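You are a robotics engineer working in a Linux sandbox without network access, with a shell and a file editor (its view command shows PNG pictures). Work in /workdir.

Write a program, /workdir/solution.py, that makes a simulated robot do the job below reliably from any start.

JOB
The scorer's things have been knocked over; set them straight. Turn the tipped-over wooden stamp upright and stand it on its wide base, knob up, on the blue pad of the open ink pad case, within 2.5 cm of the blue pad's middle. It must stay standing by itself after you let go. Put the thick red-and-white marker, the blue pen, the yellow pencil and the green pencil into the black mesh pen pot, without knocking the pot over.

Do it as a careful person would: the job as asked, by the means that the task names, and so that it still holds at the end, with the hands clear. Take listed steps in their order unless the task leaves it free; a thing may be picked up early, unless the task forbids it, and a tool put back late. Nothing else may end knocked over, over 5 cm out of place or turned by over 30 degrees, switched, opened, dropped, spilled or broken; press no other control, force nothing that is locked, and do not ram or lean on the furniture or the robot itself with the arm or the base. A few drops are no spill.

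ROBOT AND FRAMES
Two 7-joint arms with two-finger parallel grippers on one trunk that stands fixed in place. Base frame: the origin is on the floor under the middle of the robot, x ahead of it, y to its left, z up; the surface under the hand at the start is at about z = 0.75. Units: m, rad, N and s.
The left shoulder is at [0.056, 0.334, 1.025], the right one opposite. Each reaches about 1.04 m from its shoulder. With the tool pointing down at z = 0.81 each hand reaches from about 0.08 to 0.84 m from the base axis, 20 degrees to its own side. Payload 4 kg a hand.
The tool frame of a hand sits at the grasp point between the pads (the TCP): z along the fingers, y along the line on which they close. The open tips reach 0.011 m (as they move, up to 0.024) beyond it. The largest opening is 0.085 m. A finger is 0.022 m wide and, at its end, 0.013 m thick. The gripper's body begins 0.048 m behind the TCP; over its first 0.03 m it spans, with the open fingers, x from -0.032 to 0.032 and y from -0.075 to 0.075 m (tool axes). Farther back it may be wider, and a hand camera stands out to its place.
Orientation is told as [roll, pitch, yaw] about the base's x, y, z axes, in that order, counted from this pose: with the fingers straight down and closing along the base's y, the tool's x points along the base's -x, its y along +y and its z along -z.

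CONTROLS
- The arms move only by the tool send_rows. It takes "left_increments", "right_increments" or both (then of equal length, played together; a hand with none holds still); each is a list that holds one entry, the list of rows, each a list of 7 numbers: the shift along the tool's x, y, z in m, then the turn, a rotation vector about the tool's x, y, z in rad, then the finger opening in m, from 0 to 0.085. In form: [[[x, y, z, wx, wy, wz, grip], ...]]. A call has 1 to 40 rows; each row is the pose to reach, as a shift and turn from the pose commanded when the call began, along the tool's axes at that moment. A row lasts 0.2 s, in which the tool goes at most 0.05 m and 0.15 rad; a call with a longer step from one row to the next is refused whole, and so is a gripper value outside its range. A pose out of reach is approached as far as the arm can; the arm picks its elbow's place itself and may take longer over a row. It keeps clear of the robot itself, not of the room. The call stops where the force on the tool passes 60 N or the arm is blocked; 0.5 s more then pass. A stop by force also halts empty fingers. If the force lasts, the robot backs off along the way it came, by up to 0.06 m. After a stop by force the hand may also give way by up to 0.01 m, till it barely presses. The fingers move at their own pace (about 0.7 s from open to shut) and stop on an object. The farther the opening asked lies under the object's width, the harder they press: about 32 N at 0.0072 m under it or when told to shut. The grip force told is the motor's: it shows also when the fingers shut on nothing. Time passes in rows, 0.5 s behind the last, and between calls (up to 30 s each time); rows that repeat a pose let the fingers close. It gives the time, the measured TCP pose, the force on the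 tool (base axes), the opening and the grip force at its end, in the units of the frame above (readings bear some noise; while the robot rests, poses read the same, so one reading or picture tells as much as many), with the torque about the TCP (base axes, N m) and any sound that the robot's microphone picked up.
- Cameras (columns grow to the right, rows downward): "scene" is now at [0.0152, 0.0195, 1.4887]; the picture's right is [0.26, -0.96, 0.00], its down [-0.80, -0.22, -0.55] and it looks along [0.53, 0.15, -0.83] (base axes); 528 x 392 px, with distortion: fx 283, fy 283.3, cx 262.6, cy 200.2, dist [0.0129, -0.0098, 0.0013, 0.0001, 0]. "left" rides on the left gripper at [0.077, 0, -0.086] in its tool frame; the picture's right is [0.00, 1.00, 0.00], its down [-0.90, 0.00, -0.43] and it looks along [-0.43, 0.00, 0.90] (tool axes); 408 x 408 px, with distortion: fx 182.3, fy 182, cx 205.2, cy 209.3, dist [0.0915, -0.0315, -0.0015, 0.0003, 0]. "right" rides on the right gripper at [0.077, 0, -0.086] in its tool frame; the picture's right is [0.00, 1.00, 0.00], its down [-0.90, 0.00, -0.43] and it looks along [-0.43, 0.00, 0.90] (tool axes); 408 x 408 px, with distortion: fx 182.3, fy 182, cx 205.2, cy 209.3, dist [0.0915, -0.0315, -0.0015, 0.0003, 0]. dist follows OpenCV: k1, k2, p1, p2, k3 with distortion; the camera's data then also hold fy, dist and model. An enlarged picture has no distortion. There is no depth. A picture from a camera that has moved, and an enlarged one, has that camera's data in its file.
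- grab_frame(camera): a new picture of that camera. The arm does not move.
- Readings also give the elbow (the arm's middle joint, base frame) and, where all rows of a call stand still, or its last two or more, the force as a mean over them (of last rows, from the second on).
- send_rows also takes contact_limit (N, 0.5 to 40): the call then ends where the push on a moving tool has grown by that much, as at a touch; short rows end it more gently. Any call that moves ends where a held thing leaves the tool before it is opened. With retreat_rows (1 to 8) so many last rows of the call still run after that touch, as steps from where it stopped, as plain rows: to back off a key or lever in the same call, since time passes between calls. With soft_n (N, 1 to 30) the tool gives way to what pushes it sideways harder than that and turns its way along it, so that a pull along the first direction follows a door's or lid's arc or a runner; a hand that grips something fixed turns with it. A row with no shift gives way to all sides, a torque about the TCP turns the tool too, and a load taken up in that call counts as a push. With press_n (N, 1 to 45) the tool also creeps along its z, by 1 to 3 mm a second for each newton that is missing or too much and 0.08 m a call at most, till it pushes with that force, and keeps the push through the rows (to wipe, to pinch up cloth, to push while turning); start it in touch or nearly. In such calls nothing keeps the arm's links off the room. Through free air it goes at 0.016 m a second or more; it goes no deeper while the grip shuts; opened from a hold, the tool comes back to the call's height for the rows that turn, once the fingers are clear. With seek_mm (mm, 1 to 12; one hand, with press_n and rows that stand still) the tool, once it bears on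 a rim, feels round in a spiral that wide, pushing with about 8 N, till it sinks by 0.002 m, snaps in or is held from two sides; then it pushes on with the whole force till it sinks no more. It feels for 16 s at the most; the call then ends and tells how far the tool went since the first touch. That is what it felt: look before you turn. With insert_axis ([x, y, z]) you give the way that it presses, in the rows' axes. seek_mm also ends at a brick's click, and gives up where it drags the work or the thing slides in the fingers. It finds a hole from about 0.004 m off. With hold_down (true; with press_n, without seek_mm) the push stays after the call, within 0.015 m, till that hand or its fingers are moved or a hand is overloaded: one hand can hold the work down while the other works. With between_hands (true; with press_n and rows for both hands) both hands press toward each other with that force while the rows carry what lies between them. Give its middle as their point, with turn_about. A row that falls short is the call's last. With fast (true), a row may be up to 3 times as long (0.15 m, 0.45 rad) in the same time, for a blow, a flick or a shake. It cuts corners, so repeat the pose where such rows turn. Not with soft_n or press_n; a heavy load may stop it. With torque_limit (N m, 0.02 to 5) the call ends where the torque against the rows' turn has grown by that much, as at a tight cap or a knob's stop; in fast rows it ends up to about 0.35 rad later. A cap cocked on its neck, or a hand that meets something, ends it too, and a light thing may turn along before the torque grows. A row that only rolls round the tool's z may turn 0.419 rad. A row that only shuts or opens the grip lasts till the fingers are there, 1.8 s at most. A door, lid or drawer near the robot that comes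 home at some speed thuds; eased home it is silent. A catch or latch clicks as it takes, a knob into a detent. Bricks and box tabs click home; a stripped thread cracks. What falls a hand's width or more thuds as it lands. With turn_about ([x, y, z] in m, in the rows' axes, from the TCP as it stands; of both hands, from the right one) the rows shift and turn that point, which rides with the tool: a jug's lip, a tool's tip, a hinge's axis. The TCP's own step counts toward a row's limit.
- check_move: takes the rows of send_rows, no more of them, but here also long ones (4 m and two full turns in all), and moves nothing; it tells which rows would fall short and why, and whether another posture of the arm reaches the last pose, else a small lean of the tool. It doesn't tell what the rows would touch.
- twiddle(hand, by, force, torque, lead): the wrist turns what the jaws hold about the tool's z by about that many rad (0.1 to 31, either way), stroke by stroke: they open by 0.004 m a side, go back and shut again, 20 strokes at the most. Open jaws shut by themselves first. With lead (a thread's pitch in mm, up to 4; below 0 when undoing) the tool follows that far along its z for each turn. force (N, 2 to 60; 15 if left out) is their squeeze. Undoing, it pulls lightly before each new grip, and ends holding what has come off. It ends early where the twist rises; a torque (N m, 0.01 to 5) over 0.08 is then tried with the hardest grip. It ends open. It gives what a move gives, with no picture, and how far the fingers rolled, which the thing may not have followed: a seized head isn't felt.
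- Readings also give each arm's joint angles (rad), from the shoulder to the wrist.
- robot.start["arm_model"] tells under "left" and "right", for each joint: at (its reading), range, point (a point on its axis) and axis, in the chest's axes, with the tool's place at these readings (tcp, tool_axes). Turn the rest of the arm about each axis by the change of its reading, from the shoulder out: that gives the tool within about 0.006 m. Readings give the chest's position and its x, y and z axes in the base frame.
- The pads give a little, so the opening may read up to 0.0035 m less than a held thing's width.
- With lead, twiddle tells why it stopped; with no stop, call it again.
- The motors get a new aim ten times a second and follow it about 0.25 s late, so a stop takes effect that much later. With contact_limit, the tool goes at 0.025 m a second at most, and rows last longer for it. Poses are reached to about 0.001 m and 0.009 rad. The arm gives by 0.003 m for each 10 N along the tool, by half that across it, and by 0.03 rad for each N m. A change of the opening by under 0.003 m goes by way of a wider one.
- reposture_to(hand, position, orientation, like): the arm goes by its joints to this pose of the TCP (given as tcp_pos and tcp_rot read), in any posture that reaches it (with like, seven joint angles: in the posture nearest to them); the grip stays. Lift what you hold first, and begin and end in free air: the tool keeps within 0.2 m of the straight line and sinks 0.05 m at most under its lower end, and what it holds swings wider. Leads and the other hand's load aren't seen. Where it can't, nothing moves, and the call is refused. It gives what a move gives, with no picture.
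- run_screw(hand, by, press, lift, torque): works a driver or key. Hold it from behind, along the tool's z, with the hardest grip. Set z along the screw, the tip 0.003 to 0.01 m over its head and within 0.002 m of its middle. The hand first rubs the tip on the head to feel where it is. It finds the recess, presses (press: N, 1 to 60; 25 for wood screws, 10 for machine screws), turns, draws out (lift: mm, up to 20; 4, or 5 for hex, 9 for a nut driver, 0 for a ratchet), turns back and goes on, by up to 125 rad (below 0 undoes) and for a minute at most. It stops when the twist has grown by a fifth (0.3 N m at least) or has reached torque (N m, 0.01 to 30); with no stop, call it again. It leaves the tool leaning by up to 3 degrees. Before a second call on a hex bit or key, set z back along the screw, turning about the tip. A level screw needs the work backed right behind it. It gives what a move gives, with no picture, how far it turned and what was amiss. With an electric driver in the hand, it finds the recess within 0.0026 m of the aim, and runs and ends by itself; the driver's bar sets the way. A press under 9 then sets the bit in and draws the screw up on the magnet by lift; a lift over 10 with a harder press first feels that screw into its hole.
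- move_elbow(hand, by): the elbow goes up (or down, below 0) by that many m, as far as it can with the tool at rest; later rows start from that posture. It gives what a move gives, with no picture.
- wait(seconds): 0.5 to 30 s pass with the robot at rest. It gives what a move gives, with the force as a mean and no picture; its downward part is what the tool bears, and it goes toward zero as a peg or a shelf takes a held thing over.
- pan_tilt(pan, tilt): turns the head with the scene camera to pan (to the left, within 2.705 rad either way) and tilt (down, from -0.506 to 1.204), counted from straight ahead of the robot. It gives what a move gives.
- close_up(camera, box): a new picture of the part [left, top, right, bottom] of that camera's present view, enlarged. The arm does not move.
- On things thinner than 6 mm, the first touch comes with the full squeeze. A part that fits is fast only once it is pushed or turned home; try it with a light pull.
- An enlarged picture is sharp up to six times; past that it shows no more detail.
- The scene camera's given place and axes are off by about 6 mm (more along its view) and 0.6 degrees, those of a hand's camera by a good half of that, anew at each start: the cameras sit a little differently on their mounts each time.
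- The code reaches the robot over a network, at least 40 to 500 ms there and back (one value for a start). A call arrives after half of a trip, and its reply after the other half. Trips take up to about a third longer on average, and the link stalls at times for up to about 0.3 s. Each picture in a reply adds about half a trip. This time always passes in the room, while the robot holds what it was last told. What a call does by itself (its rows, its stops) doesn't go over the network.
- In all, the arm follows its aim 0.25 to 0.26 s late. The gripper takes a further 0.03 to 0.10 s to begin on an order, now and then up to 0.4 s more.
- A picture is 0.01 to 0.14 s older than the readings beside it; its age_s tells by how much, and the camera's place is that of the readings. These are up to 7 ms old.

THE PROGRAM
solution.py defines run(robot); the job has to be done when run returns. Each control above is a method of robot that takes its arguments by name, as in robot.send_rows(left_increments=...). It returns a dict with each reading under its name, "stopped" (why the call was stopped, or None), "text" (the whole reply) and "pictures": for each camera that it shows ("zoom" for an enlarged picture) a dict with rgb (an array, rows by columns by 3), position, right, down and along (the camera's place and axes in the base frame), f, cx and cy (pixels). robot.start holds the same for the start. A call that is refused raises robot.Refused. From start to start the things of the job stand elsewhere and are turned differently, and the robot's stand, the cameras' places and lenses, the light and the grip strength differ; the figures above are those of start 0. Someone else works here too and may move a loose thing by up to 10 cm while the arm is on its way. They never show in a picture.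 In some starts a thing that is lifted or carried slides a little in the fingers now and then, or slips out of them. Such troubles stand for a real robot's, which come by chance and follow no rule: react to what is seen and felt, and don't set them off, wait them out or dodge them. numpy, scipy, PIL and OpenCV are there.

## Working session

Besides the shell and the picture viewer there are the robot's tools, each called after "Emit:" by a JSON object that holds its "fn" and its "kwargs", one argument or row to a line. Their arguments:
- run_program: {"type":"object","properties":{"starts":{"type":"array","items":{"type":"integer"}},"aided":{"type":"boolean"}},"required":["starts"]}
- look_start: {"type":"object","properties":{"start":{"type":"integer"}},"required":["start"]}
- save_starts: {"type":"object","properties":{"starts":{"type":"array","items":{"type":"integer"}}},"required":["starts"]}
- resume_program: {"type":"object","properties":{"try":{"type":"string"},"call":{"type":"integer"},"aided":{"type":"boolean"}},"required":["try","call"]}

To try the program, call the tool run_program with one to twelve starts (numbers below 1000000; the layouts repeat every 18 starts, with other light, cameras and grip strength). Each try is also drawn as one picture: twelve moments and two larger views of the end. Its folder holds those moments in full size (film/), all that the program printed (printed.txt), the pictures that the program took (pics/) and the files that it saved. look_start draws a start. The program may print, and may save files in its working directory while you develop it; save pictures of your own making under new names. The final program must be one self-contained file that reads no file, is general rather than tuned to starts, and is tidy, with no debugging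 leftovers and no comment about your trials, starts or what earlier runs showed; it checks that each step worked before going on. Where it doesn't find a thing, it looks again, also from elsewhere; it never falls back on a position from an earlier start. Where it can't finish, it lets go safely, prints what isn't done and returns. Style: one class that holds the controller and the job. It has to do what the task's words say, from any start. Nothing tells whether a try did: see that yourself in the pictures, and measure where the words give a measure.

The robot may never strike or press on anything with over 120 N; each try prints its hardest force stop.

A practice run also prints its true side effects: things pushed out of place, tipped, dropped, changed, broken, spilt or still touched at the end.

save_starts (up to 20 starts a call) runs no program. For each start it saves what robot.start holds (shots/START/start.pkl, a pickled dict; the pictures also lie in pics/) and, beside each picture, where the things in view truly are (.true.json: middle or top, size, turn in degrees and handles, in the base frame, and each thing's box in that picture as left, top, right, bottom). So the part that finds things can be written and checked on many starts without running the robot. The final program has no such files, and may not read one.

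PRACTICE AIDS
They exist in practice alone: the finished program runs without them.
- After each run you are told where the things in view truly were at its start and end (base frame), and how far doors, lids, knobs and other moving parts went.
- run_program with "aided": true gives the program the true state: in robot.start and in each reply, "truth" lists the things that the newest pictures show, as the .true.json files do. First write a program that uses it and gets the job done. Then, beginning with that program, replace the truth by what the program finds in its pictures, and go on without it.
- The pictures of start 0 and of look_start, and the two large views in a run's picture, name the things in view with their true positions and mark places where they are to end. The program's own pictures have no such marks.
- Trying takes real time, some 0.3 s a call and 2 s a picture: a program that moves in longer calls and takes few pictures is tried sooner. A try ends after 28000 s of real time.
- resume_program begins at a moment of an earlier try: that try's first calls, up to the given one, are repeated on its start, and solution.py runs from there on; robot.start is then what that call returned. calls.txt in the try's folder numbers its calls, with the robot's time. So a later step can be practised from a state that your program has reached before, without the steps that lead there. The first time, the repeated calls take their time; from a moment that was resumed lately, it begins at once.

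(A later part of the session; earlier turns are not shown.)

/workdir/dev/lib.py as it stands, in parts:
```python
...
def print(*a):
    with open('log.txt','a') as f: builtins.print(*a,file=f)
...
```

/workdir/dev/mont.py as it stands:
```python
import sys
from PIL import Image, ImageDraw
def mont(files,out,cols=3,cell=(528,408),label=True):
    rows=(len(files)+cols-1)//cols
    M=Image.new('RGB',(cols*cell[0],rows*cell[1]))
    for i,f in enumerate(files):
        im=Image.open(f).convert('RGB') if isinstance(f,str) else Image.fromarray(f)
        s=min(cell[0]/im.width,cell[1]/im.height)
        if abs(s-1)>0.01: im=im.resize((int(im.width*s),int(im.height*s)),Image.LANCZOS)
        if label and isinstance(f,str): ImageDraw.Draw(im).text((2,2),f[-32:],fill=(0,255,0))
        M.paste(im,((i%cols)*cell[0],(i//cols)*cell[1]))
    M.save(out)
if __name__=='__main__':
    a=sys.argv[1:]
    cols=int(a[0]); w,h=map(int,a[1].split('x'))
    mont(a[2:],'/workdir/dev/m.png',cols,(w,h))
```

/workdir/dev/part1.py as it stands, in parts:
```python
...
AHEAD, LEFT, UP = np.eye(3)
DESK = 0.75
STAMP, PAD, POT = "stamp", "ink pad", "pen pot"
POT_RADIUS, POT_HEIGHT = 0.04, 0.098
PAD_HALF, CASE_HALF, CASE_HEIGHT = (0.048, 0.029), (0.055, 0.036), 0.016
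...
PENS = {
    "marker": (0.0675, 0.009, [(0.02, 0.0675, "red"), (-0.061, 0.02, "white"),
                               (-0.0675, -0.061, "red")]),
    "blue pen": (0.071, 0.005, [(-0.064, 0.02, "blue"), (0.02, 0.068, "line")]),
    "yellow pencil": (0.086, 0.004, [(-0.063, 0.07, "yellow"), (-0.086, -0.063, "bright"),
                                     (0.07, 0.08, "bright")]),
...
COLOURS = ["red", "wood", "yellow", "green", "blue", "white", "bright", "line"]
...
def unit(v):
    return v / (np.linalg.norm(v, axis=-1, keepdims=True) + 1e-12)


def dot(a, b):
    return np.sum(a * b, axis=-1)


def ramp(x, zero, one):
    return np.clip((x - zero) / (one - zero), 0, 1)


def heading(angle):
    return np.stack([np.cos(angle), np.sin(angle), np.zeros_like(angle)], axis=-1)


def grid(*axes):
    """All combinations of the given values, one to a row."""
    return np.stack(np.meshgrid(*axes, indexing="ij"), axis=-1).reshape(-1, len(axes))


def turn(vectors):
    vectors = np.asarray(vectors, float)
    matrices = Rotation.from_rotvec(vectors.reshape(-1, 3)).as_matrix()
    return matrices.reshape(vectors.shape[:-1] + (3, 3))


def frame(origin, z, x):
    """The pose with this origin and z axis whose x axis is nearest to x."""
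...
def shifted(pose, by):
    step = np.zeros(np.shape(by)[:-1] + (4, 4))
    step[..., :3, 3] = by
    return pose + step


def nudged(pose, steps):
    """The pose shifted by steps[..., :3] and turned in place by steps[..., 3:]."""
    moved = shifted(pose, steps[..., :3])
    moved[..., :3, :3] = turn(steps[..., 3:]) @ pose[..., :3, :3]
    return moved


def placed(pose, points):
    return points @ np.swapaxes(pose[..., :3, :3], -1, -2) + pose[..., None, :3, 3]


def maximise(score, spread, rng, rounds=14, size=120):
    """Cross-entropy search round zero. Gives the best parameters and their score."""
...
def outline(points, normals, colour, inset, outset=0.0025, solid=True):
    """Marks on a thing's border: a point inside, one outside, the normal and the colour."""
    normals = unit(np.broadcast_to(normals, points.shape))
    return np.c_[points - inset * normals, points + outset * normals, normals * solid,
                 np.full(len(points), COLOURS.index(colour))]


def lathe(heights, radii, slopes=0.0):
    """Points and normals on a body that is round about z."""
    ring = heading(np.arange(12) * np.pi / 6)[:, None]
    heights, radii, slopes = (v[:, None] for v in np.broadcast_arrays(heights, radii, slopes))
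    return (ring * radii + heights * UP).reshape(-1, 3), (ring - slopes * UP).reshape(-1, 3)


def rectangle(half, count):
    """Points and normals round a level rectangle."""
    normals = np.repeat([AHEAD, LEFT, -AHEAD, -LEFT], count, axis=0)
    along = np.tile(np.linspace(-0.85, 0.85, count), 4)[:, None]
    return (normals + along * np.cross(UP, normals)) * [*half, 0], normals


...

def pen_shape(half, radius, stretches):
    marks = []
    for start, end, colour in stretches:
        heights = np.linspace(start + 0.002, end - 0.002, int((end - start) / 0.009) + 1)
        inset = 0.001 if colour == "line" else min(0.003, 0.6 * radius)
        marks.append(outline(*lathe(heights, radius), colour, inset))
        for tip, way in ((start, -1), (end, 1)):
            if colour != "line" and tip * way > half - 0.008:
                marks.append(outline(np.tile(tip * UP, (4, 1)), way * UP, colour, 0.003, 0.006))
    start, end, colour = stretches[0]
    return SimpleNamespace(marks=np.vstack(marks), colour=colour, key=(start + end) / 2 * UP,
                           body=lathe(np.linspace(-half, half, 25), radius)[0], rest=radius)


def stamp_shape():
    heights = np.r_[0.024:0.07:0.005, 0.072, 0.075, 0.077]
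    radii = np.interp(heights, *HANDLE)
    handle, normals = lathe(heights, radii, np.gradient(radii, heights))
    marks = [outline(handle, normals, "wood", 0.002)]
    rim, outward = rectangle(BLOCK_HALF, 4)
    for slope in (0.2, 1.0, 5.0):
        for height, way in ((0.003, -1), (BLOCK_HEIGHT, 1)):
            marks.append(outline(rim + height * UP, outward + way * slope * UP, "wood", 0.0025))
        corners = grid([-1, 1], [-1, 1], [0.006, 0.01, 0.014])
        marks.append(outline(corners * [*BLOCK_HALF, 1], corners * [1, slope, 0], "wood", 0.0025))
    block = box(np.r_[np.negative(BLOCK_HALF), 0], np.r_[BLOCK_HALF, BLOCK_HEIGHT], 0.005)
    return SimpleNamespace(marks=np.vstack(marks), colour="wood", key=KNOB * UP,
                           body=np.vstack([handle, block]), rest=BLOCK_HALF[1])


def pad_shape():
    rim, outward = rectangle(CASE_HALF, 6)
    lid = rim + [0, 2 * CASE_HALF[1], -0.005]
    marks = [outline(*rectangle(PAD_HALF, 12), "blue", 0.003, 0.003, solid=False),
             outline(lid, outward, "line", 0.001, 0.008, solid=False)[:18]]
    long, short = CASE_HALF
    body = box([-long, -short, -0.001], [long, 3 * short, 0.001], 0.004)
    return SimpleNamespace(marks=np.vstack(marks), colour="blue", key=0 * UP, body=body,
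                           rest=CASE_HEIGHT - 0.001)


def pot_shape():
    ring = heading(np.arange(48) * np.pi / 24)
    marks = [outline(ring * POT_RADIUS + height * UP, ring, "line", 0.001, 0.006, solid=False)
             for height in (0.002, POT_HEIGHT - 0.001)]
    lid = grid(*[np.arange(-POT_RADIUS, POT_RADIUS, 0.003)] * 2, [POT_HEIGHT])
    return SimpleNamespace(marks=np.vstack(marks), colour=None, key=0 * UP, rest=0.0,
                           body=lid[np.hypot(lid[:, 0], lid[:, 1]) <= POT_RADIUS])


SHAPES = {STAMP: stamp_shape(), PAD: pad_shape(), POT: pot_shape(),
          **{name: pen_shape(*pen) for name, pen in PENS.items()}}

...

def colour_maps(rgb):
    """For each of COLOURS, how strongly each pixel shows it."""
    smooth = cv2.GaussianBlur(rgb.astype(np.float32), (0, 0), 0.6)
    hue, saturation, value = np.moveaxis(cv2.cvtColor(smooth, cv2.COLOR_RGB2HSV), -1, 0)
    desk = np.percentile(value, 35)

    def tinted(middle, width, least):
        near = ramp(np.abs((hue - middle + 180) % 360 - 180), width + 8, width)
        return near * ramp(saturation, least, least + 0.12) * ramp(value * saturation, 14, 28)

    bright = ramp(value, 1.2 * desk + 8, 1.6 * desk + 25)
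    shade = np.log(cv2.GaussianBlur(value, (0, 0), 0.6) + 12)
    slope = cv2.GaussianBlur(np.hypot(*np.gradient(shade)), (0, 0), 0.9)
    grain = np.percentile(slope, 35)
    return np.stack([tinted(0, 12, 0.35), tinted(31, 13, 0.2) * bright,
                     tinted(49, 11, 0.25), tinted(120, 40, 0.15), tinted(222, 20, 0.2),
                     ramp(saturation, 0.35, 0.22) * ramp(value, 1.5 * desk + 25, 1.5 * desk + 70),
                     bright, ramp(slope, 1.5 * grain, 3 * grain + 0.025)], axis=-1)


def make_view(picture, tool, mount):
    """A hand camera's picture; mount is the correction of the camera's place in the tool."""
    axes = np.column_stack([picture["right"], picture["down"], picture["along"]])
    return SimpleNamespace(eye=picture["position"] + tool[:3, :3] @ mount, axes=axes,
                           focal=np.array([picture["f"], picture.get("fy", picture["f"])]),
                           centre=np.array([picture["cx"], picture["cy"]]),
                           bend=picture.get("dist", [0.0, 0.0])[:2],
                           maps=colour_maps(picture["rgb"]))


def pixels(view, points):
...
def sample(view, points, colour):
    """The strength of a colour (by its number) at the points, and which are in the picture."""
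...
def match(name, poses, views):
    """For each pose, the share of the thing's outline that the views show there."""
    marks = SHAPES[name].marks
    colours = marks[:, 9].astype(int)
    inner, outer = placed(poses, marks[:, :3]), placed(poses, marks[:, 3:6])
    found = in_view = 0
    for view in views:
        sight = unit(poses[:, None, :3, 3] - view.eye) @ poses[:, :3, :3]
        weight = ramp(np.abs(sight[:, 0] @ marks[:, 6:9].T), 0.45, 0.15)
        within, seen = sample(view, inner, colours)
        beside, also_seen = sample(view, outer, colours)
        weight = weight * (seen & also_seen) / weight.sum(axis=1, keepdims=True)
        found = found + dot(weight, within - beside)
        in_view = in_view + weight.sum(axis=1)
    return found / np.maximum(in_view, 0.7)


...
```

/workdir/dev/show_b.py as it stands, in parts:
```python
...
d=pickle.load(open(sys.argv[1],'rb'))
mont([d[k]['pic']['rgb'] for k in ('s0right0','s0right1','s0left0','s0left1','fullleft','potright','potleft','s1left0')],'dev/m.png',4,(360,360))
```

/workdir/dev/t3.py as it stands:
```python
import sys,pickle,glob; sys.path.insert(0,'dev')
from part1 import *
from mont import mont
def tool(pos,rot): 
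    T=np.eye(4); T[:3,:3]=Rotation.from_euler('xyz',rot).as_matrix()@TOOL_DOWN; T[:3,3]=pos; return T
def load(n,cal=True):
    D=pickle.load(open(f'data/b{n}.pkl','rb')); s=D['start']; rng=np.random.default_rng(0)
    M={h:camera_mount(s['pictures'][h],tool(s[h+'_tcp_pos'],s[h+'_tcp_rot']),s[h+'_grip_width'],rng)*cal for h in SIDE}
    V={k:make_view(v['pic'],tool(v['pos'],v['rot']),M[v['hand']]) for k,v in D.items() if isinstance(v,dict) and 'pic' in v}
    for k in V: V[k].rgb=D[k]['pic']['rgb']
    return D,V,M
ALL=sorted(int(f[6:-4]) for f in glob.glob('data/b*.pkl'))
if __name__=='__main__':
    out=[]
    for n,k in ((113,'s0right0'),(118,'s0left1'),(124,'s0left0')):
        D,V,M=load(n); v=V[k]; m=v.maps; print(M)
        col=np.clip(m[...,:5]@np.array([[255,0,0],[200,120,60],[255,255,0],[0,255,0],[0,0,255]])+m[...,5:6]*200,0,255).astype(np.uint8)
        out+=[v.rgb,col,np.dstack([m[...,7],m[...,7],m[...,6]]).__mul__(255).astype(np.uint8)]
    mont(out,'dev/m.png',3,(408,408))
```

View /workdir/dev/m.png

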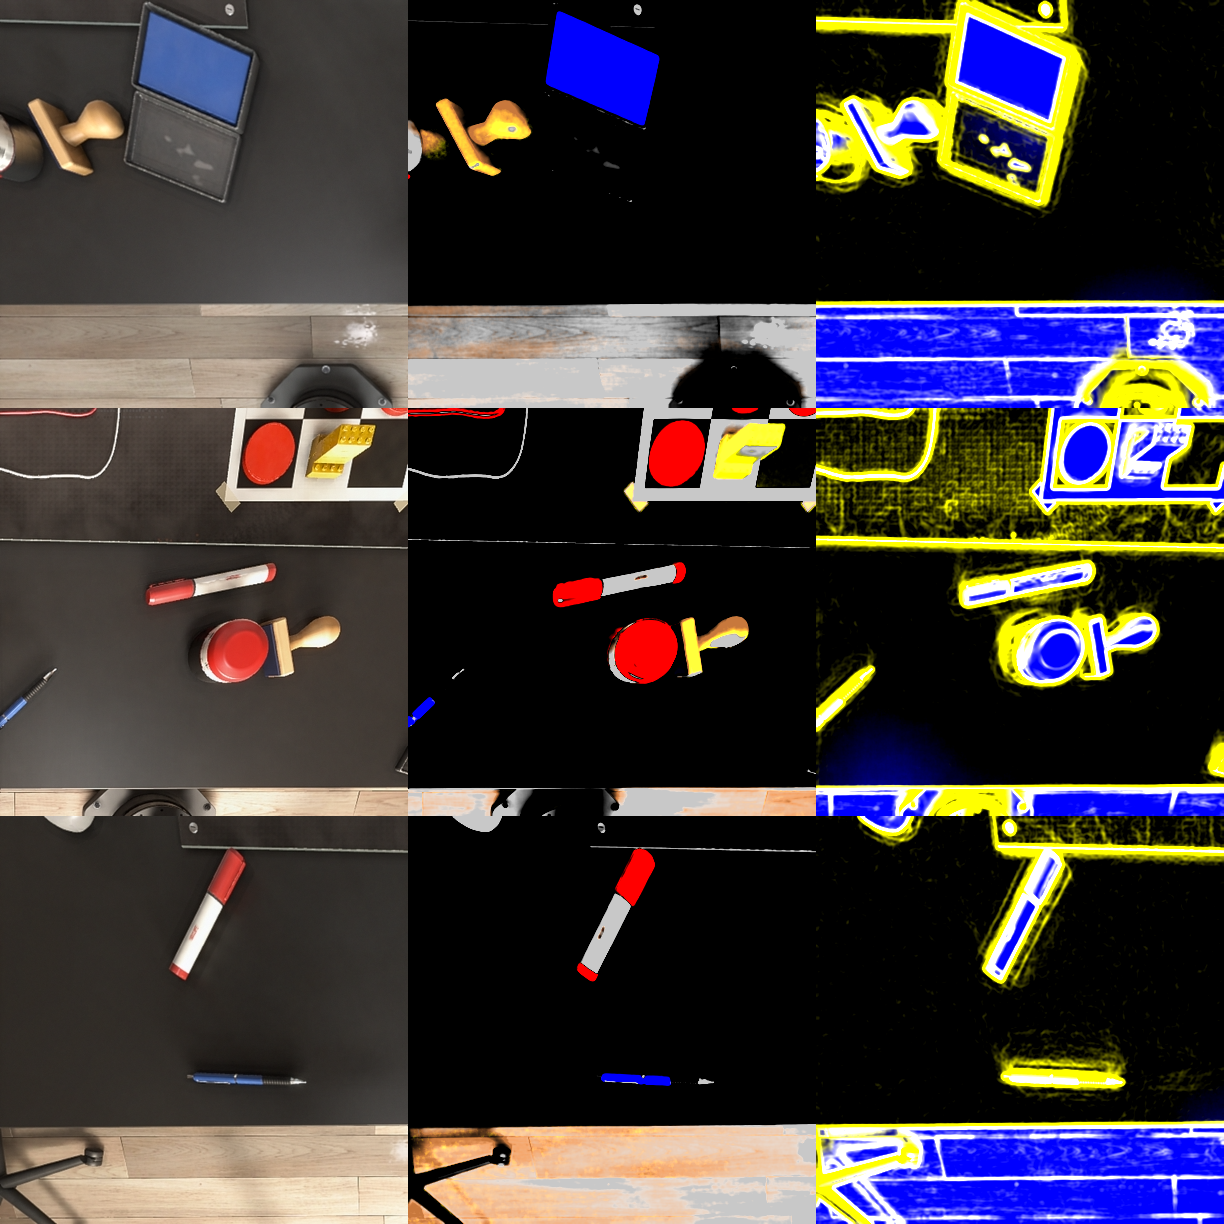

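```bash
cd /workdir; cat > dev/part2.py <<'E'
from part1 import *
def front_edge(views):
    """Where the dark desk begins, seen against the lighter floor."""
    xs = np.arange(0.28, 0.52, 0.002)
    points = grid(xs, np.arange(-0.5, 0.7, 0.01), [DESK]).reshape(len(xs), -1, 3)
    step = 0
    for view in views:
        near, seen = sample(view, points - 0.004 * AHEAD, COLOURS.index("bright"))
        far, also_seen = sample(view, points + 0.004 * AHEAD, COLOURS.index("bright"))
        step = step + dot(near - far, seen & also_seen)
    return xs[np.argmax(step)]


def resting_poses(name):
    """The ways in which a thing can rest on the desk, at the origin."""
    ways, rest = heading(np.arange(48) * np.pi / 24), (DESK + SHAPES[name].rest) * UP
    if name == POT:
        return [frame(rest, UP, ways[:1])]
    if name == PAD:
        return [frame(rest, UP, ways)]
    lying = frame(rest, ways, np.cross(ways, UP))
    if name == STAMP:
        return [lying, frame((DESK + 0.008) * UP, UP, ways[:24:2]),
                frame((DESK + 0.03) * UP, ways - 0.24 * UP, UP)]
    return [lying]


def refine(name, pose, views, rng):
    """The best fitting pose near the given one that rests on the desk or just over it."""
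    body = SHAPES[name].body[::3]
    spread = {POT: [4, 4, 0, 0, 0, 0], PAD: [5, 5, 0, 0, 0, 80]}.get(name, [5, 5, 2, 60, 60, 80])

    def score(steps):
        poses = nudged(pose, steps)
        if name in (POT, PAD):
            return match(name, poses, views)
        heights = placed(poses, body)[..., 2] - DESK
        sunk = np.maximum(-heights.min(axis=1), 0)
        return match(name, poses, views) - 30 * sunk - 4 * np.abs(heights.min(axis=1)) - 2 * (
            heights.mean(axis=1) - SHAPES[name].rest)

    pose = nudged(pose, maximise(score, np.array(spread) / 1000, rng)[0])
    return pose, match(name, pose[None], views)[0]


def search(name, views, area, rng):
    """The best match for a thing within the area (x from, x to, y from, y to), and its score."""
    shape = SHAPES[name]
    spots = grid(np.arange(*area[:2], 0.004), np.arange(*area[2:], 0.004), [0.0])
    starts = []
    for poses in resting_poses(name):
        keys = placed(poses, shape.key[None])[:, 0]
        for view in views:
            strength, seen = sample(view, spots + keys[0, 2] * UP,
                                    COLOURS.index(shape.colour or "line"))
            seeds = spots[seen & (strength > 0.5)] if shape.colour else spots[seen]
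            if shape.colour:
                seeds = rng.permutation(seeds)[:150]
            tries = shifted(poses, seeds[:, None] - keys * [1, 1, 0]).reshape(-1, 4, 4)
            for part in np.array_split(tries, len(tries) // 1500 + 1) if len(tries) else []:
                scores = match(name, part, [view])
                starts += [(scores[i], part[i]) for i in np.argsort(-scores)[:2]]
    starts.sort(key=lambda start: -start[0])
    return max((refine(name, pose, views, rng) for _, pose in starts[:5]),
               key=lambda fit: fit[1], default=(None, 0.0))
E
cat > dev/t4.py <<'E'
import sys,time; sys.path.insert(0,'dev')
from t3 import *
from part2 import *
import part1
def truths(T):
    o={}
    for t in T:
        n=t['name']
        if n=='rubber stamp': o[STAMP]=t
        elif n=='ink pad' and 'top' in t: o[PAD]=t
        elif n=='pen pot': o[POT]=t
        elif n=='marker pen': o['marker']=t
        elif n=='pen': o['blue pen']=t
        elif n=='pencil': o.setdefault('pencils',[]).append(t)
    return o
def err(name,P,T):
    c=placed(P,np.array([[0,0,{STAMP:0.039,POT:0.049}.get(name,0)]]))[0]
    t=T[name] if name in T else min(T['pencils'],key=lambda t:np.linalg.norm(t['centre']-c))
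    e=(c-t.get('centre',t.get('top')))*1000
    ax=P[:3,0] if name in (PAD,POT) or (name==STAMP and t['tilt']<30) else P[:3,2]
    y=np.degrees(np.arctan2(ax[1],ax[0]))-t['yaw']+(90 if name==STAMP and t['tilt']>30 else 0)
    m=180 if name==PAD or (name==STAMP and t['tilt']<30) else 360
    tl=np.degrees(np.arccos(P[2,2]))-(t['tilt'] if name==STAMP else 90 if name in PENS else 0)
    return e,0 if name==POT else (y+m/2)%m-m/2,tl,t
def one(a):
    n,k,names,cal=a
    D,V,M=load(n,cal); T=truths(D['truth']); views=[v for kk,v in V.items() if kk.startswith(k)]; rng=np.random.default_rng(0)
    fe=front_edge(views); area=(fe,fe+0.42,-0.7,0.9); R={}
    for name in names:
        t0=time.time(); P,s=search(name,views,area,rng); dt=time.time()-t0
        if P is None: R[name]=np.full(8,99.); continue
        e,y,tl,t=err(name,P,T)
        # blank the thing and search again
        vs=[]
        for v in views:
            w=SimpleNamespace(**vars(v)); w.maps=v.maps.copy(); px=pixels(v,placed(P,np.vstack([SHAPES[name].body,SHAPES[name].marks[:,3:6]]))).clip(-2000,2000)
            m=np.zeros(v.maps.shape[:2],np.uint8); cv2.fillConvexPoly(m,cv2.convexHull(px.astype(np.int32)),1); w.maps[cv2.dilate(m,np.ones((5,5)))>0]=0; vs.append(w)
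        f=search(name,vs,area,rng)[1]
        R[name]=np.r_[e,y,tl,s,f,dt]
    tm=[t for t in D['truth'] if t['name'] in('kitchen timer','dial')][0]['centre'][0]
    return n,R,fe-tm
if __name__=='__main__':
    from multiprocessing import Pool
    names=[n for n in SHAPES if len(sys.argv)<4 or any(a in n for a in sys.argv[3:])]
    res=Pool(2).map(one,[(n,sys.argv[1],names,int(sys.argv[2])) for n in ALL])
    np.set_printoptions(precision=2,suppress=True,linewidth=200)
    print('edge',np.array([r[2] for r in res]))
    for name in names:
        A=np.array([r[1][name] for r in res])
        print(name,'mean',A.mean(0)[:5],'sd',A.std(0)[:5],'t',A[:,7].mean().round(1)); print('   s',A[:,5],'false',A[:,6].max().round(2))
        for r,a in zip(res,A):
            if np.abs(a[:3]).max()>5 or abs(a[3])>5 or abs(a[4])>6: print('    !',r[0],a)
E
OMP_NUM_THREADS=1 OPENBLAS_NUM_THREADS=1 python3 dev/t4.py s0 1
```

```text
edge [-0.16 -0.16 -0.16 -0.16 -0.16 -0.16 -0.16 -0.16 -0.16 -0.16 -0.16 -0.16 -0.16 -0.16]
stamp mean [ -0.55   2.12   0.68 -11.94   6.09] sd [ 1.3   5.29  5.91 37.65 23.77] t 6.7
   s [0.59 0.68 0.67 0.8  0.78 0.49 0.61 0.69 0.32 0.28 0.73 0.64 0.68 0.53] false 0.65
    ! 111 [-1.43  2.93  5.52  0.83 -0.25  0.8   0.28  5.68]
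    ! 113 [-2.12  5.87  2.86 -0.76 -2.11  0.78  0.21  5.59]
    ! 118 [  -1.61   -0.44    4.52 -146.96   -4.14    0.32    0.33    7.25]
    ! 119 [ -1.02  19.84 -19.76 -14.9   91.5    0.28   0.52   6.7 ]
ink pad mean [-0.25  0.7   0.36 -0.14  0.  ] sd [2.15 4.37 0.89 1.15 0.  ] t 1.0
   s [0.67 0.59 0.62 0.72 0.58 0.56 0.62 0.7  0.64 0.7  0.64 0.52 0.51 0.61] false 0.29
    ! 113 [-3.13  9.25 -1.    3.16  0.    0.58  0.25  0.81]
    ! 114 [ 3.16 -5.54 -1.   -1.08  0.    0.56  0.25  1.15]
    ! 121 [-0.46  5.46  1.    0.07  0.    0.64  0.12  0.84]
    ! 124 [-0.24 -5.66  1.    0.99  0.    0.51  0.13  1.21]
pen pot mean [20.93 70.05 -0.    0.    0.  ] sd [ 77.8  249.55   0.     0.     0.  ] t 2.4
   s [0.52 0.51 0.61 0.51 0.49 0.59 0.55 0.49 0.41 0.56 0.5  0.6  0.57 0.48] false 0.5
    ! 118 [301.3  969.8   -0.     0.     0.     0.41   0.32   1.99]
marker mean [-0.58  0.13  2.12 -0.15 -0.61] sd [2.07 1.9  1.44 1.03 1.81] t 3.1
   s [0.97 0.9  0.96 0.86 0.97 0.9  0.89 0.88 0.89 0.92 0.89 0.98 1.   0.87] false 0.57
blue pen mean [ 1.39  3.53  1.48 -0.11  0.26] sd [13.5   8.78  1.15 67.44  1.25] t 2.8
   s [0.57 0.74 0.76 0.83 0.92 0.84 0.72 0.75 0.76 0.74 0.66 0.78 0.75 0.78] false 0.54
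    ! 113 [  41.38    9.16   -0.42 -178.18    0.24    0.92    0.48    2.01]
    ! 118 [-27.8   33.14   0.44 178.63  -0.17   0.76   0.52   2.52]
    ! 123 [ 5.34 -0.76  1.3  -0.91  0.99  0.78  0.45  2.88]
yellow pencil mean [ 0.9   2.58  2.31 -0.32  0.16] sd [2.03 6.07 1.93 0.68 1.78] t 3.0
   s [1.   0.97 1.   0.84 0.97 0.89 0.78 0.95 0.62 0.89 0.89 1.   0.88 0.84] false 0.42
    ! 113 [-0.38  8.27  2.54  0.6   1.46  0.97  0.16  2.4 ]
    ! 114 [ 2.24 -5.87  0.78 -0.46  0.25  0.89  0.23  2.93]
    ! 115 [ 0.04  3.49  5.25 -1.34  3.42  0.78  0.35  3.43]
    ! 118 [ 3.92 21.11  1.07 -1.27  0.25  0.62  0.3   4.38]
    ! 125 [-0.68  2.6   6.46  1.19 -4.14  0.84  0.17  3.  ]
green pencil mean [ 1.73 -3.38  2.27  0.06  0.62] sd [ 4.25 12.05  2.93  0.81  2.3 ] t 2.3
   s [0.89 0.91 1.   0.48 1.   0.92 0.79 1.   0.99 1.   0.95 0.89 0.91 0.92] false 0.3
    ! 0 [ 1.23 -1.94 11.74  1.43  7.91  0.89  0.18  2.85]
    ! 109 [-1.56  5.1   0.59  0.51 -0.16  1.    0.    2.13]
    ! 111 [ 15.64 -45.51   1.58   0.62   0.04   0.48   0.05   2.21]
    ! 113 [-0.23  5.69  0.17  0.71 -0.    1.    0.    1.73]
    ! 124 [ 4.28 -5.81  4.89 -0.85  3.15  0.91  0.    2.16]
```

```bash
cd /workdir; cat > dev/t5.py <<'E'
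import sys,time; sys.path.insert(0,'dev')
from t4 import *
def true_pose(name,t):
    y=np.radians(t['yaw']); c=np.array(t.get('centre',t.get('top')))
    if name==POT: return frame(c-0.049*UP,UP,AHEAD)
    if name==PAD: return frame(c,UP,heading(y))
    if name==STAMP:
        a=np.radians(t['tilt']); u=heading(y-np.pi/2)*np.sin(a)+UP*np.cos(a); return frame(c-0.039*u,u,heading(y))
    return frame(c,heading(y),UP)
def all_true(D,V):
    T=truths(D['truth']); P={n:true_pose(n,T[n]) for n in T if n!='pencils'}
    a,b=[true_pose('p',t) for t in T['pencils'][:2]]; vs=[v for k,v in V.items() if k[0]=='s']
    def sc(n,p): return match(n,shifted(p,grid([-.003,0,.003],[-.003,0,.003],[0])),vs).max()
    if sc('yellow pencil',a)+sc('green pencil',b)<sc('yellow pencil',b)+sc('green pencil',a): a,b=b,a
    P['yellow pencil'],P['green pencil']=a,b
    c=[t for t in D['truth'] if t['name']=='ink pad' and 'centre' in t]
    if c and (c[0]['centre']-P[PAD][:3,3])@P[PAD][:3,1]<0: P[PAD][:3,:2]*=-1
    return P
def one(n):
    D,V,M=load(n,0); _,_,M=load(n,1); P=all_true(D,V); out=[]
    for h in SIDE:
        ks=[k for k in V if k[0]=='s' and h in k]
        def score(X):
            S=np.zeros(len(X))
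            for k in ks:
                v=V[k]; R=tool(D[k]['pos'],D[k]['rot'])[:3,:3]
                for name,p in P.items():
                    if name==POT or not sample(v,p[None,:3,3],0)[1][0]: continue
                    Q=turn(-X[:,3:]@R.T); q=np.tile(p,(len(X),1,1)); q[:,:3,:3]=Q@p[:3,:3]
                    q[:,:3,3]=v.eye+np.einsum('nij,nj->ni',Q,p[:3,3]-v.eye-X[:,:3]@R.T)
                    S+=match(name,q,[v])
            return S-0.01*np.sum((X[:,3:]/0.006)**2,1)
        x,s=maximise(score,np.array([.004]*3+[.006]*3),np.random.default_rng(1),25,200)
        out.append(np.r_[x,M[h]]*1000)
    return out
if __name__=='__main__':
    from multiprocessing import Pool
    np.set_printoptions(precision=1,suppress=True,linewidth=200)
    A=np.array(Pool(2).map(one,ALL)).reshape(-1,9); print(A[:12])
    print('sd',A.std(0),'mean',A.mean(0)); print('resid',(A[:,:3]-A[:,6:]).std(0),(A[:,:3]-A[:,6:]).mean(0))
    for i in range(3): print(np.corrcoef(A[:,i],A[:,6+i])[0,1].round(2),np.polyfit(A[:,6+i],A[:,i],1))
E
OMP_NUM_THREADS=1 OPENBLAS_NUM_THREADS=1 python3 dev/t5.py
```

```text
[[  0.9   4.1   1.    6.7  -3.7  -1.   -0.1   0.1   1.7]
 [  2.9  -0.3   0.4  -1.9  -2.5  -1.5  -0.1   0.4   0.6]
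 [  0.5   4.7   7.    5.9  -2.6  -1.7  -1.3   2.6   5.4]
 [  7.2  -7.9  -4.2 -11.2 -11.    1.7   2.8  -0.2  -2.3]
 [  4.8  -1.   -2.6  -0.3   7.5  -0.    7.2  -0.1  -6.4]
 [ -1.6  -2.    0.6  -7.5   1.4   2.1  -1.3   0.2  -1. ]
 [ -6.5   0.8   2.6   3.8   4.2   3.1  -6.3  -1.7   3.3]
 [ -2.4  -3.3  -1.3  -2.7  -0.9   3.1   0.4  -0.1  -6.4]
 [  5.1   0.2  -0.1  -5.6  -2.4   7.    1.    0.8  -1.1]
 [ -0.5   0.9   5.1  -5.2  -2.    0.7  -1.4  -2.    3.9]
 [  3.6   4.1  -8.5   5.6 -12.6  -2.9   0.8   0.6  -8.9]
 [ -0.1   4.    6.3   4.4  -3.1  -1.9  -1.2   2.6   5.3]]
sd [3.9 3.1 5.  4.8 5.3 4.  2.8 1.7 4.9] mean [ 2.  -0.9 -1.3 -1.6 -1.8 -0.3  1.5  0.2 -2.5]
resid [2.4 2.8 2.1] [ 0.6 -1.   1.3]
0.8 [1.1 0.4]
0.45 [ 0.8 -1. ]
0.91 [0.9 1.1]
```

```bash
cd /workdir; cat > dev/t6.py <<'E'
import sys,time; sys.path.insert(0,'dev')
from t5 import *
def ridge(rgb):
    v=np.log(rgb.astype(np.float32).mean(2)+12)
    d=np.abs(cv2.GaussianBlur(v,(0,0),0.7)-cv2.GaussianBlur(v,(0,0),1.6)); d=cv2.GaussianBlur(d,(0,0),0.7)
    g=np.percentile(d,35); return ramp(d,1.5*g,3*g+0.025)
out=[];out2=[];out3=[]
for n in ALL[:14]:
    D,V,M=load(n); P=all_true(D,V)
    for name in ('blue pen',POT):
        p=P[name]; v=min((v for k,v in V.items() if k[:2]=='s0'),key=lambda v:np.abs(pixels(v,p[:3,3])-204).max())
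        if name==POT:
            u,w=pixels(v,p[:3,3]+0.05*UP); f=lambda im:cv2.getRectSubPix(im,(140,140),(u,w))
            out2+=[np.clip(f(v.rgb)*2.2,0,255).astype(np.uint8)]; out3+=[np.dstack([f(ridge(v.rgb).astype(np.float32))*255]*3).astype(np.uint8)]
        else:
            a,b=np.meshgrid(np.arange(-85,85,.5)/1000,np.arange(-15,15,.5)/1000); uv=pixels(v,p[:3,3]+a[...,None]*p[:3,2]+b[...,None]*p[:3,1]).astype(np.float32)
            out.append(np.vstack([np.clip(cv2.remap(v.rgb,uv[...,0],uv[...,1],1)*1.5,0,255),np.dstack([cv2.remap(ridge(v.rgb).astype(np.float32),uv[...,0],uv[...,1],1)*255]*3)]).astype(np.uint8))
mont(out[:12],'dev/m0.png',4,(340,120)); mont(out2[:7]+out3[:7]+out2[7:]+out3[7:],'dev/m1.png',7,(194,194))
from PIL import Image
a,b=Image.open('dev/m0.png'),Image.open('dev/m1.png'); M=Image.new('RGB',(1360,a.height+b.height)); M.paste(a,(0,0)); M.paste(b,(0,a.height)); M.save('dev/m.png')
E
OMP_NUM_THREADS=1 OPENBLAS_NUM_THREADS=1 python3 dev/t6.py
```

```text
(no output)
```

View /workdir/dev/m.png

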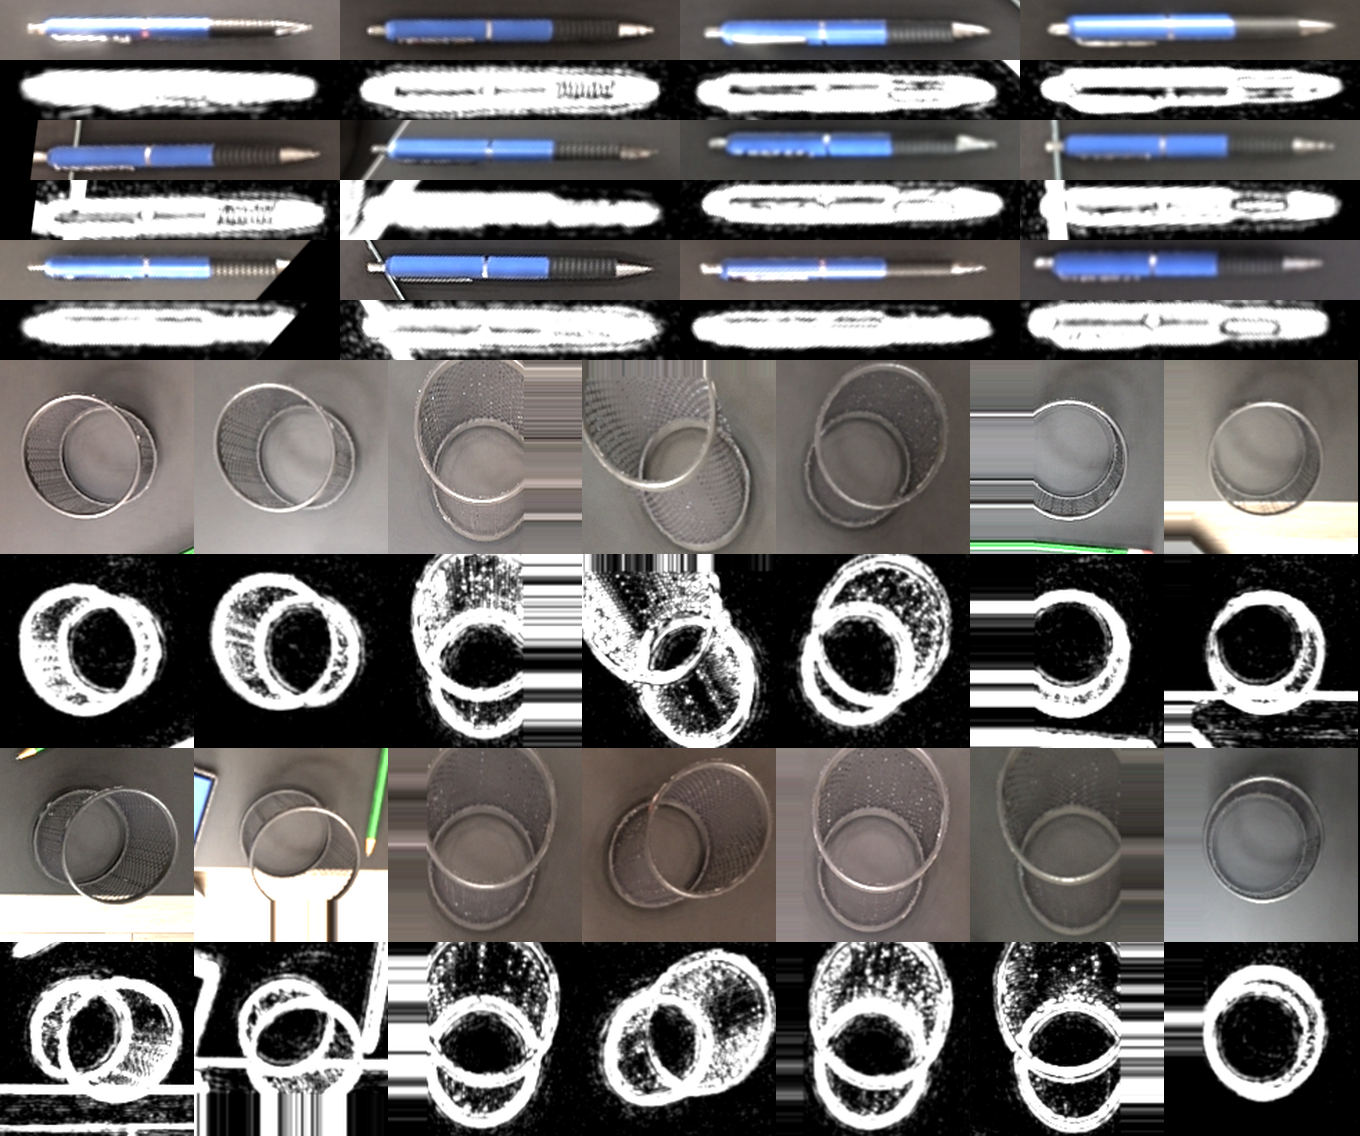

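```bash
cd /workdir; python3 - <<'E'
import re
s=open('dev/part1.py').read()
a=s.index('def colour_maps'); b=s.index('def make_view')
s=s[:a]+'''def colour_maps(rgb):
    """For each of COLOURS, how strongly each pixel shows it."""
    smooth = cv2.GaussianBlur(rgb.astype(np.float32), (0, 0), 0.6)
    hue, saturation, value = np.moveaxis(cv2.cvtColor(smooth, cv2.COLOR_RGB2HSV), -1, 0)
    desk = np.percentile(value, 25)
    bright = ramp(value, 1.2 * desk + 8, 1.6 * desk + 25)
    white = ramp(saturation, 0.35, 0.22) * ramp(value, 1.3 * desk + 25, 1.3 * desk + 70)
    glint = white * ramp(value, 170, 210)

    def tint(middle, width, least, reach):
        near = ramp(np.abs((hue - middle + 180) % 360 - 180), width + 8, width)
        plain = near * ramp(saturation, least, least + 0.12) * ramp(value * saturation, 14, 28)
        return np.maximum(plain, np.minimum(glint, cv2.dilate(plain, np.ones((reach, reach)))))

    shade = np.log(smooth.mean(axis=2) + 12)
    ridge = cv2.GaussianBlur(shade, (0, 0), 0.6) - cv2.GaussianBlur(shade, (0, 0), 2.2)
    grain = np.percentile(np.abs(ridge), 35)
    return np.stack([tint(0, 12, 0.35, 1), tint(31, 13, 0.16, 7) * bright, tint(49, 11, 0.25, 3),
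                     tint(120, 40, 0.15, 3), tint(222, 20, 0.2, 3), white, bright,
                     ramp(ridge, grain, 3 * grain + 0.04)], axis=-1)


'''+s[b:]
s=s.replace('''"blue pen": (0.071, 0.005, [(-0.064, 0.02, "blue"), (0.02, 0.068, "line")]),''','''"blue pen": (0.071, 0.005, [(-0.064, 0.02, "blue"), (0.053, 0.068, "bright")]),''')
a=s.index('def pen_shape'); b=s.index('def stamp_shape')
s=s[:a]+'''def pen_shape(half, radius, stretches):
    marks = []
    for start, end, colour in stretches:
        heights = np.linspace(start + 0.003, end - 0.003, int((end - start) / 0.012) + 2)
        marks.append(outline(*lathe(heights, radius), colour, min(radius, 0.004)))
        for tip, way in ((start, -1), (end, 1)):
            if colour != "bright" or tip * way > half - 0.008:
                marks.append(outline(np.tile(tip * UP, (2, 1)), way * UP, colour, 0.003, 0.005))
    start, end, colour = stretches[0]
    return SimpleNamespace(marks=np.vstack(marks), colour=colour, key=(start + end) / 2 * UP,
                           body=lathe(np.linspace(-half, half, 25), radius)[0], rest=radius)


'''+s[b:]
a=s.index('def pad_shape'); b=s.index('SHAPES =')
s=s[:a]+'''def pad_shape():
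    long, short = CASE_HALF
    rim, outward = rectangle(CASE_HALF, 6)
    lid = outline(rim + [0, 2 * short, -0.006], outward, "line", 0.001, 0.006, solid=False)
    marks = [outline(*rectangle(PAD_HALF, 12), "blue", 0.003, 0.003, solid=False), lid[:18]]
    body = grid(np.linspace(-long, long, 38), np.linspace(-short, 3 * short, 49), [0.001])
    body[body[:, 1] > short + 0.004, 2] = -0.007
    return SimpleNamespace(marks=np.vstack(marks), colour="blue", key=0 * UP, body=body,
                           rest=CASE_HEIGHT - 0.001)


def pot_shape():
    marks = []
    for height, count in ((0.004, 30), (POT_HEIGHT - 0.001, 72)):
        ring = heading(np.arange(count) * 2 * np.pi / count)
        marks.append(outline(ring * POT_RADIUS + height * UP, ring, "line", 0.001, 0.004, False))
    top = grid(*[np.arange(-POT_RADIUS, POT_RADIUS, 0.003)] * 2, [POT_HEIGHT])
    return SimpleNamespace(marks=np.vstack(marks), colour=None, key=0 * UP, rest=0.0,
                           body=top[np.hypot(top[:, 0], top[:, 1]) <= POT_RADIUS])


'''+s[b:]
s=s.replace('np.maximum(in_view, 0.7)','np.maximum(in_view, 0.85)')
open('dev/part1.py','w').write(s)
s=open('dev/part2.py').read()
a=s.index('def refine')
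s=s[:a]+'''def ground(points, pad):
    """The height of the desk, or of the ink pad's case or lid, under the points."""
    if pad is None:
        return DESK
    x, y, _ = np.moveaxis(placed(np.linalg.inv(pad), points), -1, 0)
    long, short = CASE_HALF
    over = (np.abs(x) < long - 0.003) & (np.abs(y - short) < 2 * short - 0.003)
    return DESK + over * np.where(y < short, CASE_HEIGHT - 0.001, 0.006)


def refine(name, pose, views, pad, rng):
    """The best fitting pose near the given one in which the thing is at rest, and its score."""
    body = SHAPES[name].body[::5]
    flat = name in (POT, PAD)
    side = unit(np.cross(pose[:3, 2], UP)) if abs(pose[2, 2]) < 0.9 else np.zeros(3)
    ways = np.array([[*pose[:3, 0 if flat else 2] * [1, 1, 0] * 0.004, 0, 0, 0],
                     [*AHEAD * 0.003, 0, 0, 0], [*LEFT * 0.003, 0, 0, 0],
                     [0, 0, 0, *UP * 0.06], [0, 0, 0, *side * 0.04]])

    def settled(amounts):
        poses = nudged(pose, amounts @ ways)
        if flat:
            return poses
        points = placed(poses, body)
        return shifted(poses, np.max(ground(points, pad) - points[..., 2], axis=1)[:, None] * UP)

    def score(amounts):
        poses = settled(amounts)
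        return match(name, poses, views) - 20 * placed(poses, body.mean(axis=0)[None])[:, 0, 2]

    best = settled(maximise(score, np.ones(len(ways)), rng)[0][None])
    return best[0], match(name, best, views)[0]


def search(name, views, area, pad, rng):
    """The best match for a thing in pictures from one place, and its score.

    area is (x from, x to, y from, y to); pad is the ink pad's pose, if known.
    """
    shape = SHAPES[name]
    spots = grid(np.arange(*area[:2], 0.003), np.arange(*area[2:], 0.003), [0.0])
    starts = []
    for poses in resting_poses(name):
        keys = placed(poses, shape.key[None])[:, 0]
        seeds = [sample(view, spots + keys[0, 2] * UP, COLOURS.index(shape.colour or "bright"))
                 for view in views]
        if shape.colour:
            seeds = spots[np.any([seen & (tint > 0.5) for tint, seen in seeds], axis=0)]
            seeds = rng.permutation(seeds)[:300]
        else:
            seeds = spots[np.any([seen & (tint < 0.9) for tint, seen in seeds], axis=0)]
        if not len(seeds):
            continue
        tries = shifted(poses, seeds[:, None] - keys * [1, 1, 0]).reshape(-1, 4, 4)
        scores = np.concatenate([match(name, tries[i:i + 500], views)
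                                 for i in range(0, len(tries), 500)])
        for _ in range(3):
            best = tries[np.argmax(scores)]
            starts.append((scores.max(), best))
            scores[np.abs((tries - best)[:, :3] * [0.02, 0.02, 0.02, 1]).max(axis=(1, 2)) < 0.012] = -1
    starts.sort(key=lambda start: -start[0])
    return max((refine(name, pose, views, pad, rng) for _, pose in starts[:4]),
               key=lambda fit: fit[1], default=(None, 0.0))
'''
open('dev/part2.py','w').write(s)
s=open('dev/t4.py').read()
s=s.replace("rng=np.random.default_rng(0)\n    fe","rng=np.random.default_rng(0); pad=None\n    def S(name,vs): return max((search(name,vs[i:i+2],area,None if name==PAD else pad,rng) for i in (0,2)),key=lambda f:f[1])\n    fe")
s=s.replace("    for name in names:\n        t0","    pad=S(PAD,views)[0]\n    for name in names:\n        t0").replace("search(name,views,area,rng)","S(name,views)").replace("search(name,vs,area,rng)","S(name,vs)").replace(">5 or abs(a[3])",">7 or abs(a[3])")
open('dev/t4.py','w').write(s)
E
OMP_NUM_THREADS=1 OPENBLAS_NUM_THREADS=1 python3 dev/t4.py s0 1
```

```text
edge [-0.16 -0.16 -0.16 -0.16 -0.16 -0.16 -0.16 -0.16 -0.16 -0.16 -0.16 -0.16 -0.16 -0.16]
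stamp mean [-0.21 -0.67  0.   -4.11  8.94] sd [ 1.7   4.65  4.57 18.06 25.87] t 14.3
   s [0.78 0.77 0.76 0.81 0.81 0.71 0.72 0.78 0.73 0.52 0.83 0.75 0.77 0.73] false 0.41
    ! 115 [ 0.07  6.17 -4.42  1.35  9.73  0.72  0.35 16.22]
    ! 119 [ -2.96 -12.77 -12.78 -68.72 101.07   0.52   0.29  12.1 ]
    ! 125 [-2.57 -5.11  9.9   8.1  12.78  0.73  0.29 12.69]
ink pad mean [-0.38  0.67  0.36 -0.17  0.  ] sd [1.15 3.44 0.89 0.86 0.  ] t 1.5
   s [0.87 0.64 0.65 0.95 0.54 0.59 0.79 0.72 0.62 0.85 0.79 0.6  0.7  0.79] false 0.3
    ! 113 [-1.88  9.09 -1.    1.94  0.    0.54  0.22  1.52]
pen pot mean [-0.4  0.1 -0.   0.   0. ] sd [1.05 1.66 0.   0.   0.  ] t 4.3
   s [0.78 0.8  0.86 0.57 0.84 0.78 0.73 0.61 0.35 0.85 0.78 0.84 0.74 0.72] false 0.38
marker mean [ 0.05  0.1   0.03 -0.24 -0.  ] sd [2.53 2.57 0.05 1.18 0.06] t 4.0
   s [0.98 0.85 0.91 0.82 0.95 0.9  0.87 0.89 0.85 0.92 0.89 0.89 1.   0.83] false 0.56
blue pen mean [ 0.62  0.77 -0.06 -0.04  0.02] sd [2.54 1.92 0.26 0.66 0.04] t 3.3
   s [0.86 1.   1.   0.97 1.   0.98 1.   0.99 0.98 1.   0.95 1.   1.   0.97] false 0.64
yellow pencil mean [  1.51  -0.59   0.09 -12.9    0.04] sd [ 1.75  3.4   0.18 46.3   0.19] t 4.2
   s [0.98 0.95 1.   0.71 0.93 0.87 0.85 0.92 0.89 0.93 0.93 1.   0.73 0.89] false 0.43
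    ! 124 [ 2.95 -9.17  0.05 -0.17  0.05  0.73  0.27  3.97]
    ! 125 [   2.45    1.88    0.7  -179.81    0.7     0.89    0.34    4.2 ]
green pencil mean [ 0.58 -1.01  0.02  0.06  0.  ] sd [2.07 3.11 0.04 0.64 0.04] t 1.5
   s [0.87 0.91 1.   0.84 1.   0.92 0.89 0.99 0.98 1.   0.93 0.88 0.92 0.93] false 0.27
```

```bash
cd /workdir; cat > dev/t7.py <<'E'
import sys,time; sys.path.insert(0,'dev')
from t5 import *
def crop(v,name,p,half=45,size=300):
    u,w=pixels(v,placed(p,SHAPES[name].body).mean(0)); k=size/2/half
    A=np.array([[k,0,size/2-k*u],[0,k,size/2-k*w]])
    im=cv2.warpAffine(v.rgb,A,(size,size)); mp=cv2.warpAffine((v.maps[...,COLOURS.index(SHAPES[name].colour or 'line')]*255).astype(np.uint8),A,(size,size)); mp=np.dstack([mp]*3)
    m=SHAPES[name].marks; wt=np.abs(m[:,6:9]@(unit(p[:3,3]-v.eye)@p[:3,:3]))<0.35
    for q,c in ((m[wt,:3],(0,200,0)),(m[wt,3:6],(255,0,0))):
        for a in pixels(v,placed(p,q))@A[:,:2].T+A[:,2]: cv2.circle(mp,tuple(a.astype(int)),1,c,-1)
    return [im,mp]
if __name__=='__main__':
    out=[]
    for n,name,ks in ((119,STAMP,['s0left1','s0right0']),(118,POT,['s0right1']),(125,STAMP,['s0right0'])):
        D,V,M=load(n); P=all_true(D,V)
        for k in ks:
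            out+=crop(V[k],name,P[name]); print(n,k,match(name,P[name][None],[V[k]]))
    mont(out,'dev/m.png',4,(300,300))
E
OMP_NUM_THREADS=1 OPENBLAS_NUM_THREADS=1 python3 dev/t7.py
```

```text
119 s0left1 [0.36801963]
119 s0right0 [0.3083545]
118 s0right1 [-0.12191377]
125 s0right0 [0.5551457]
```

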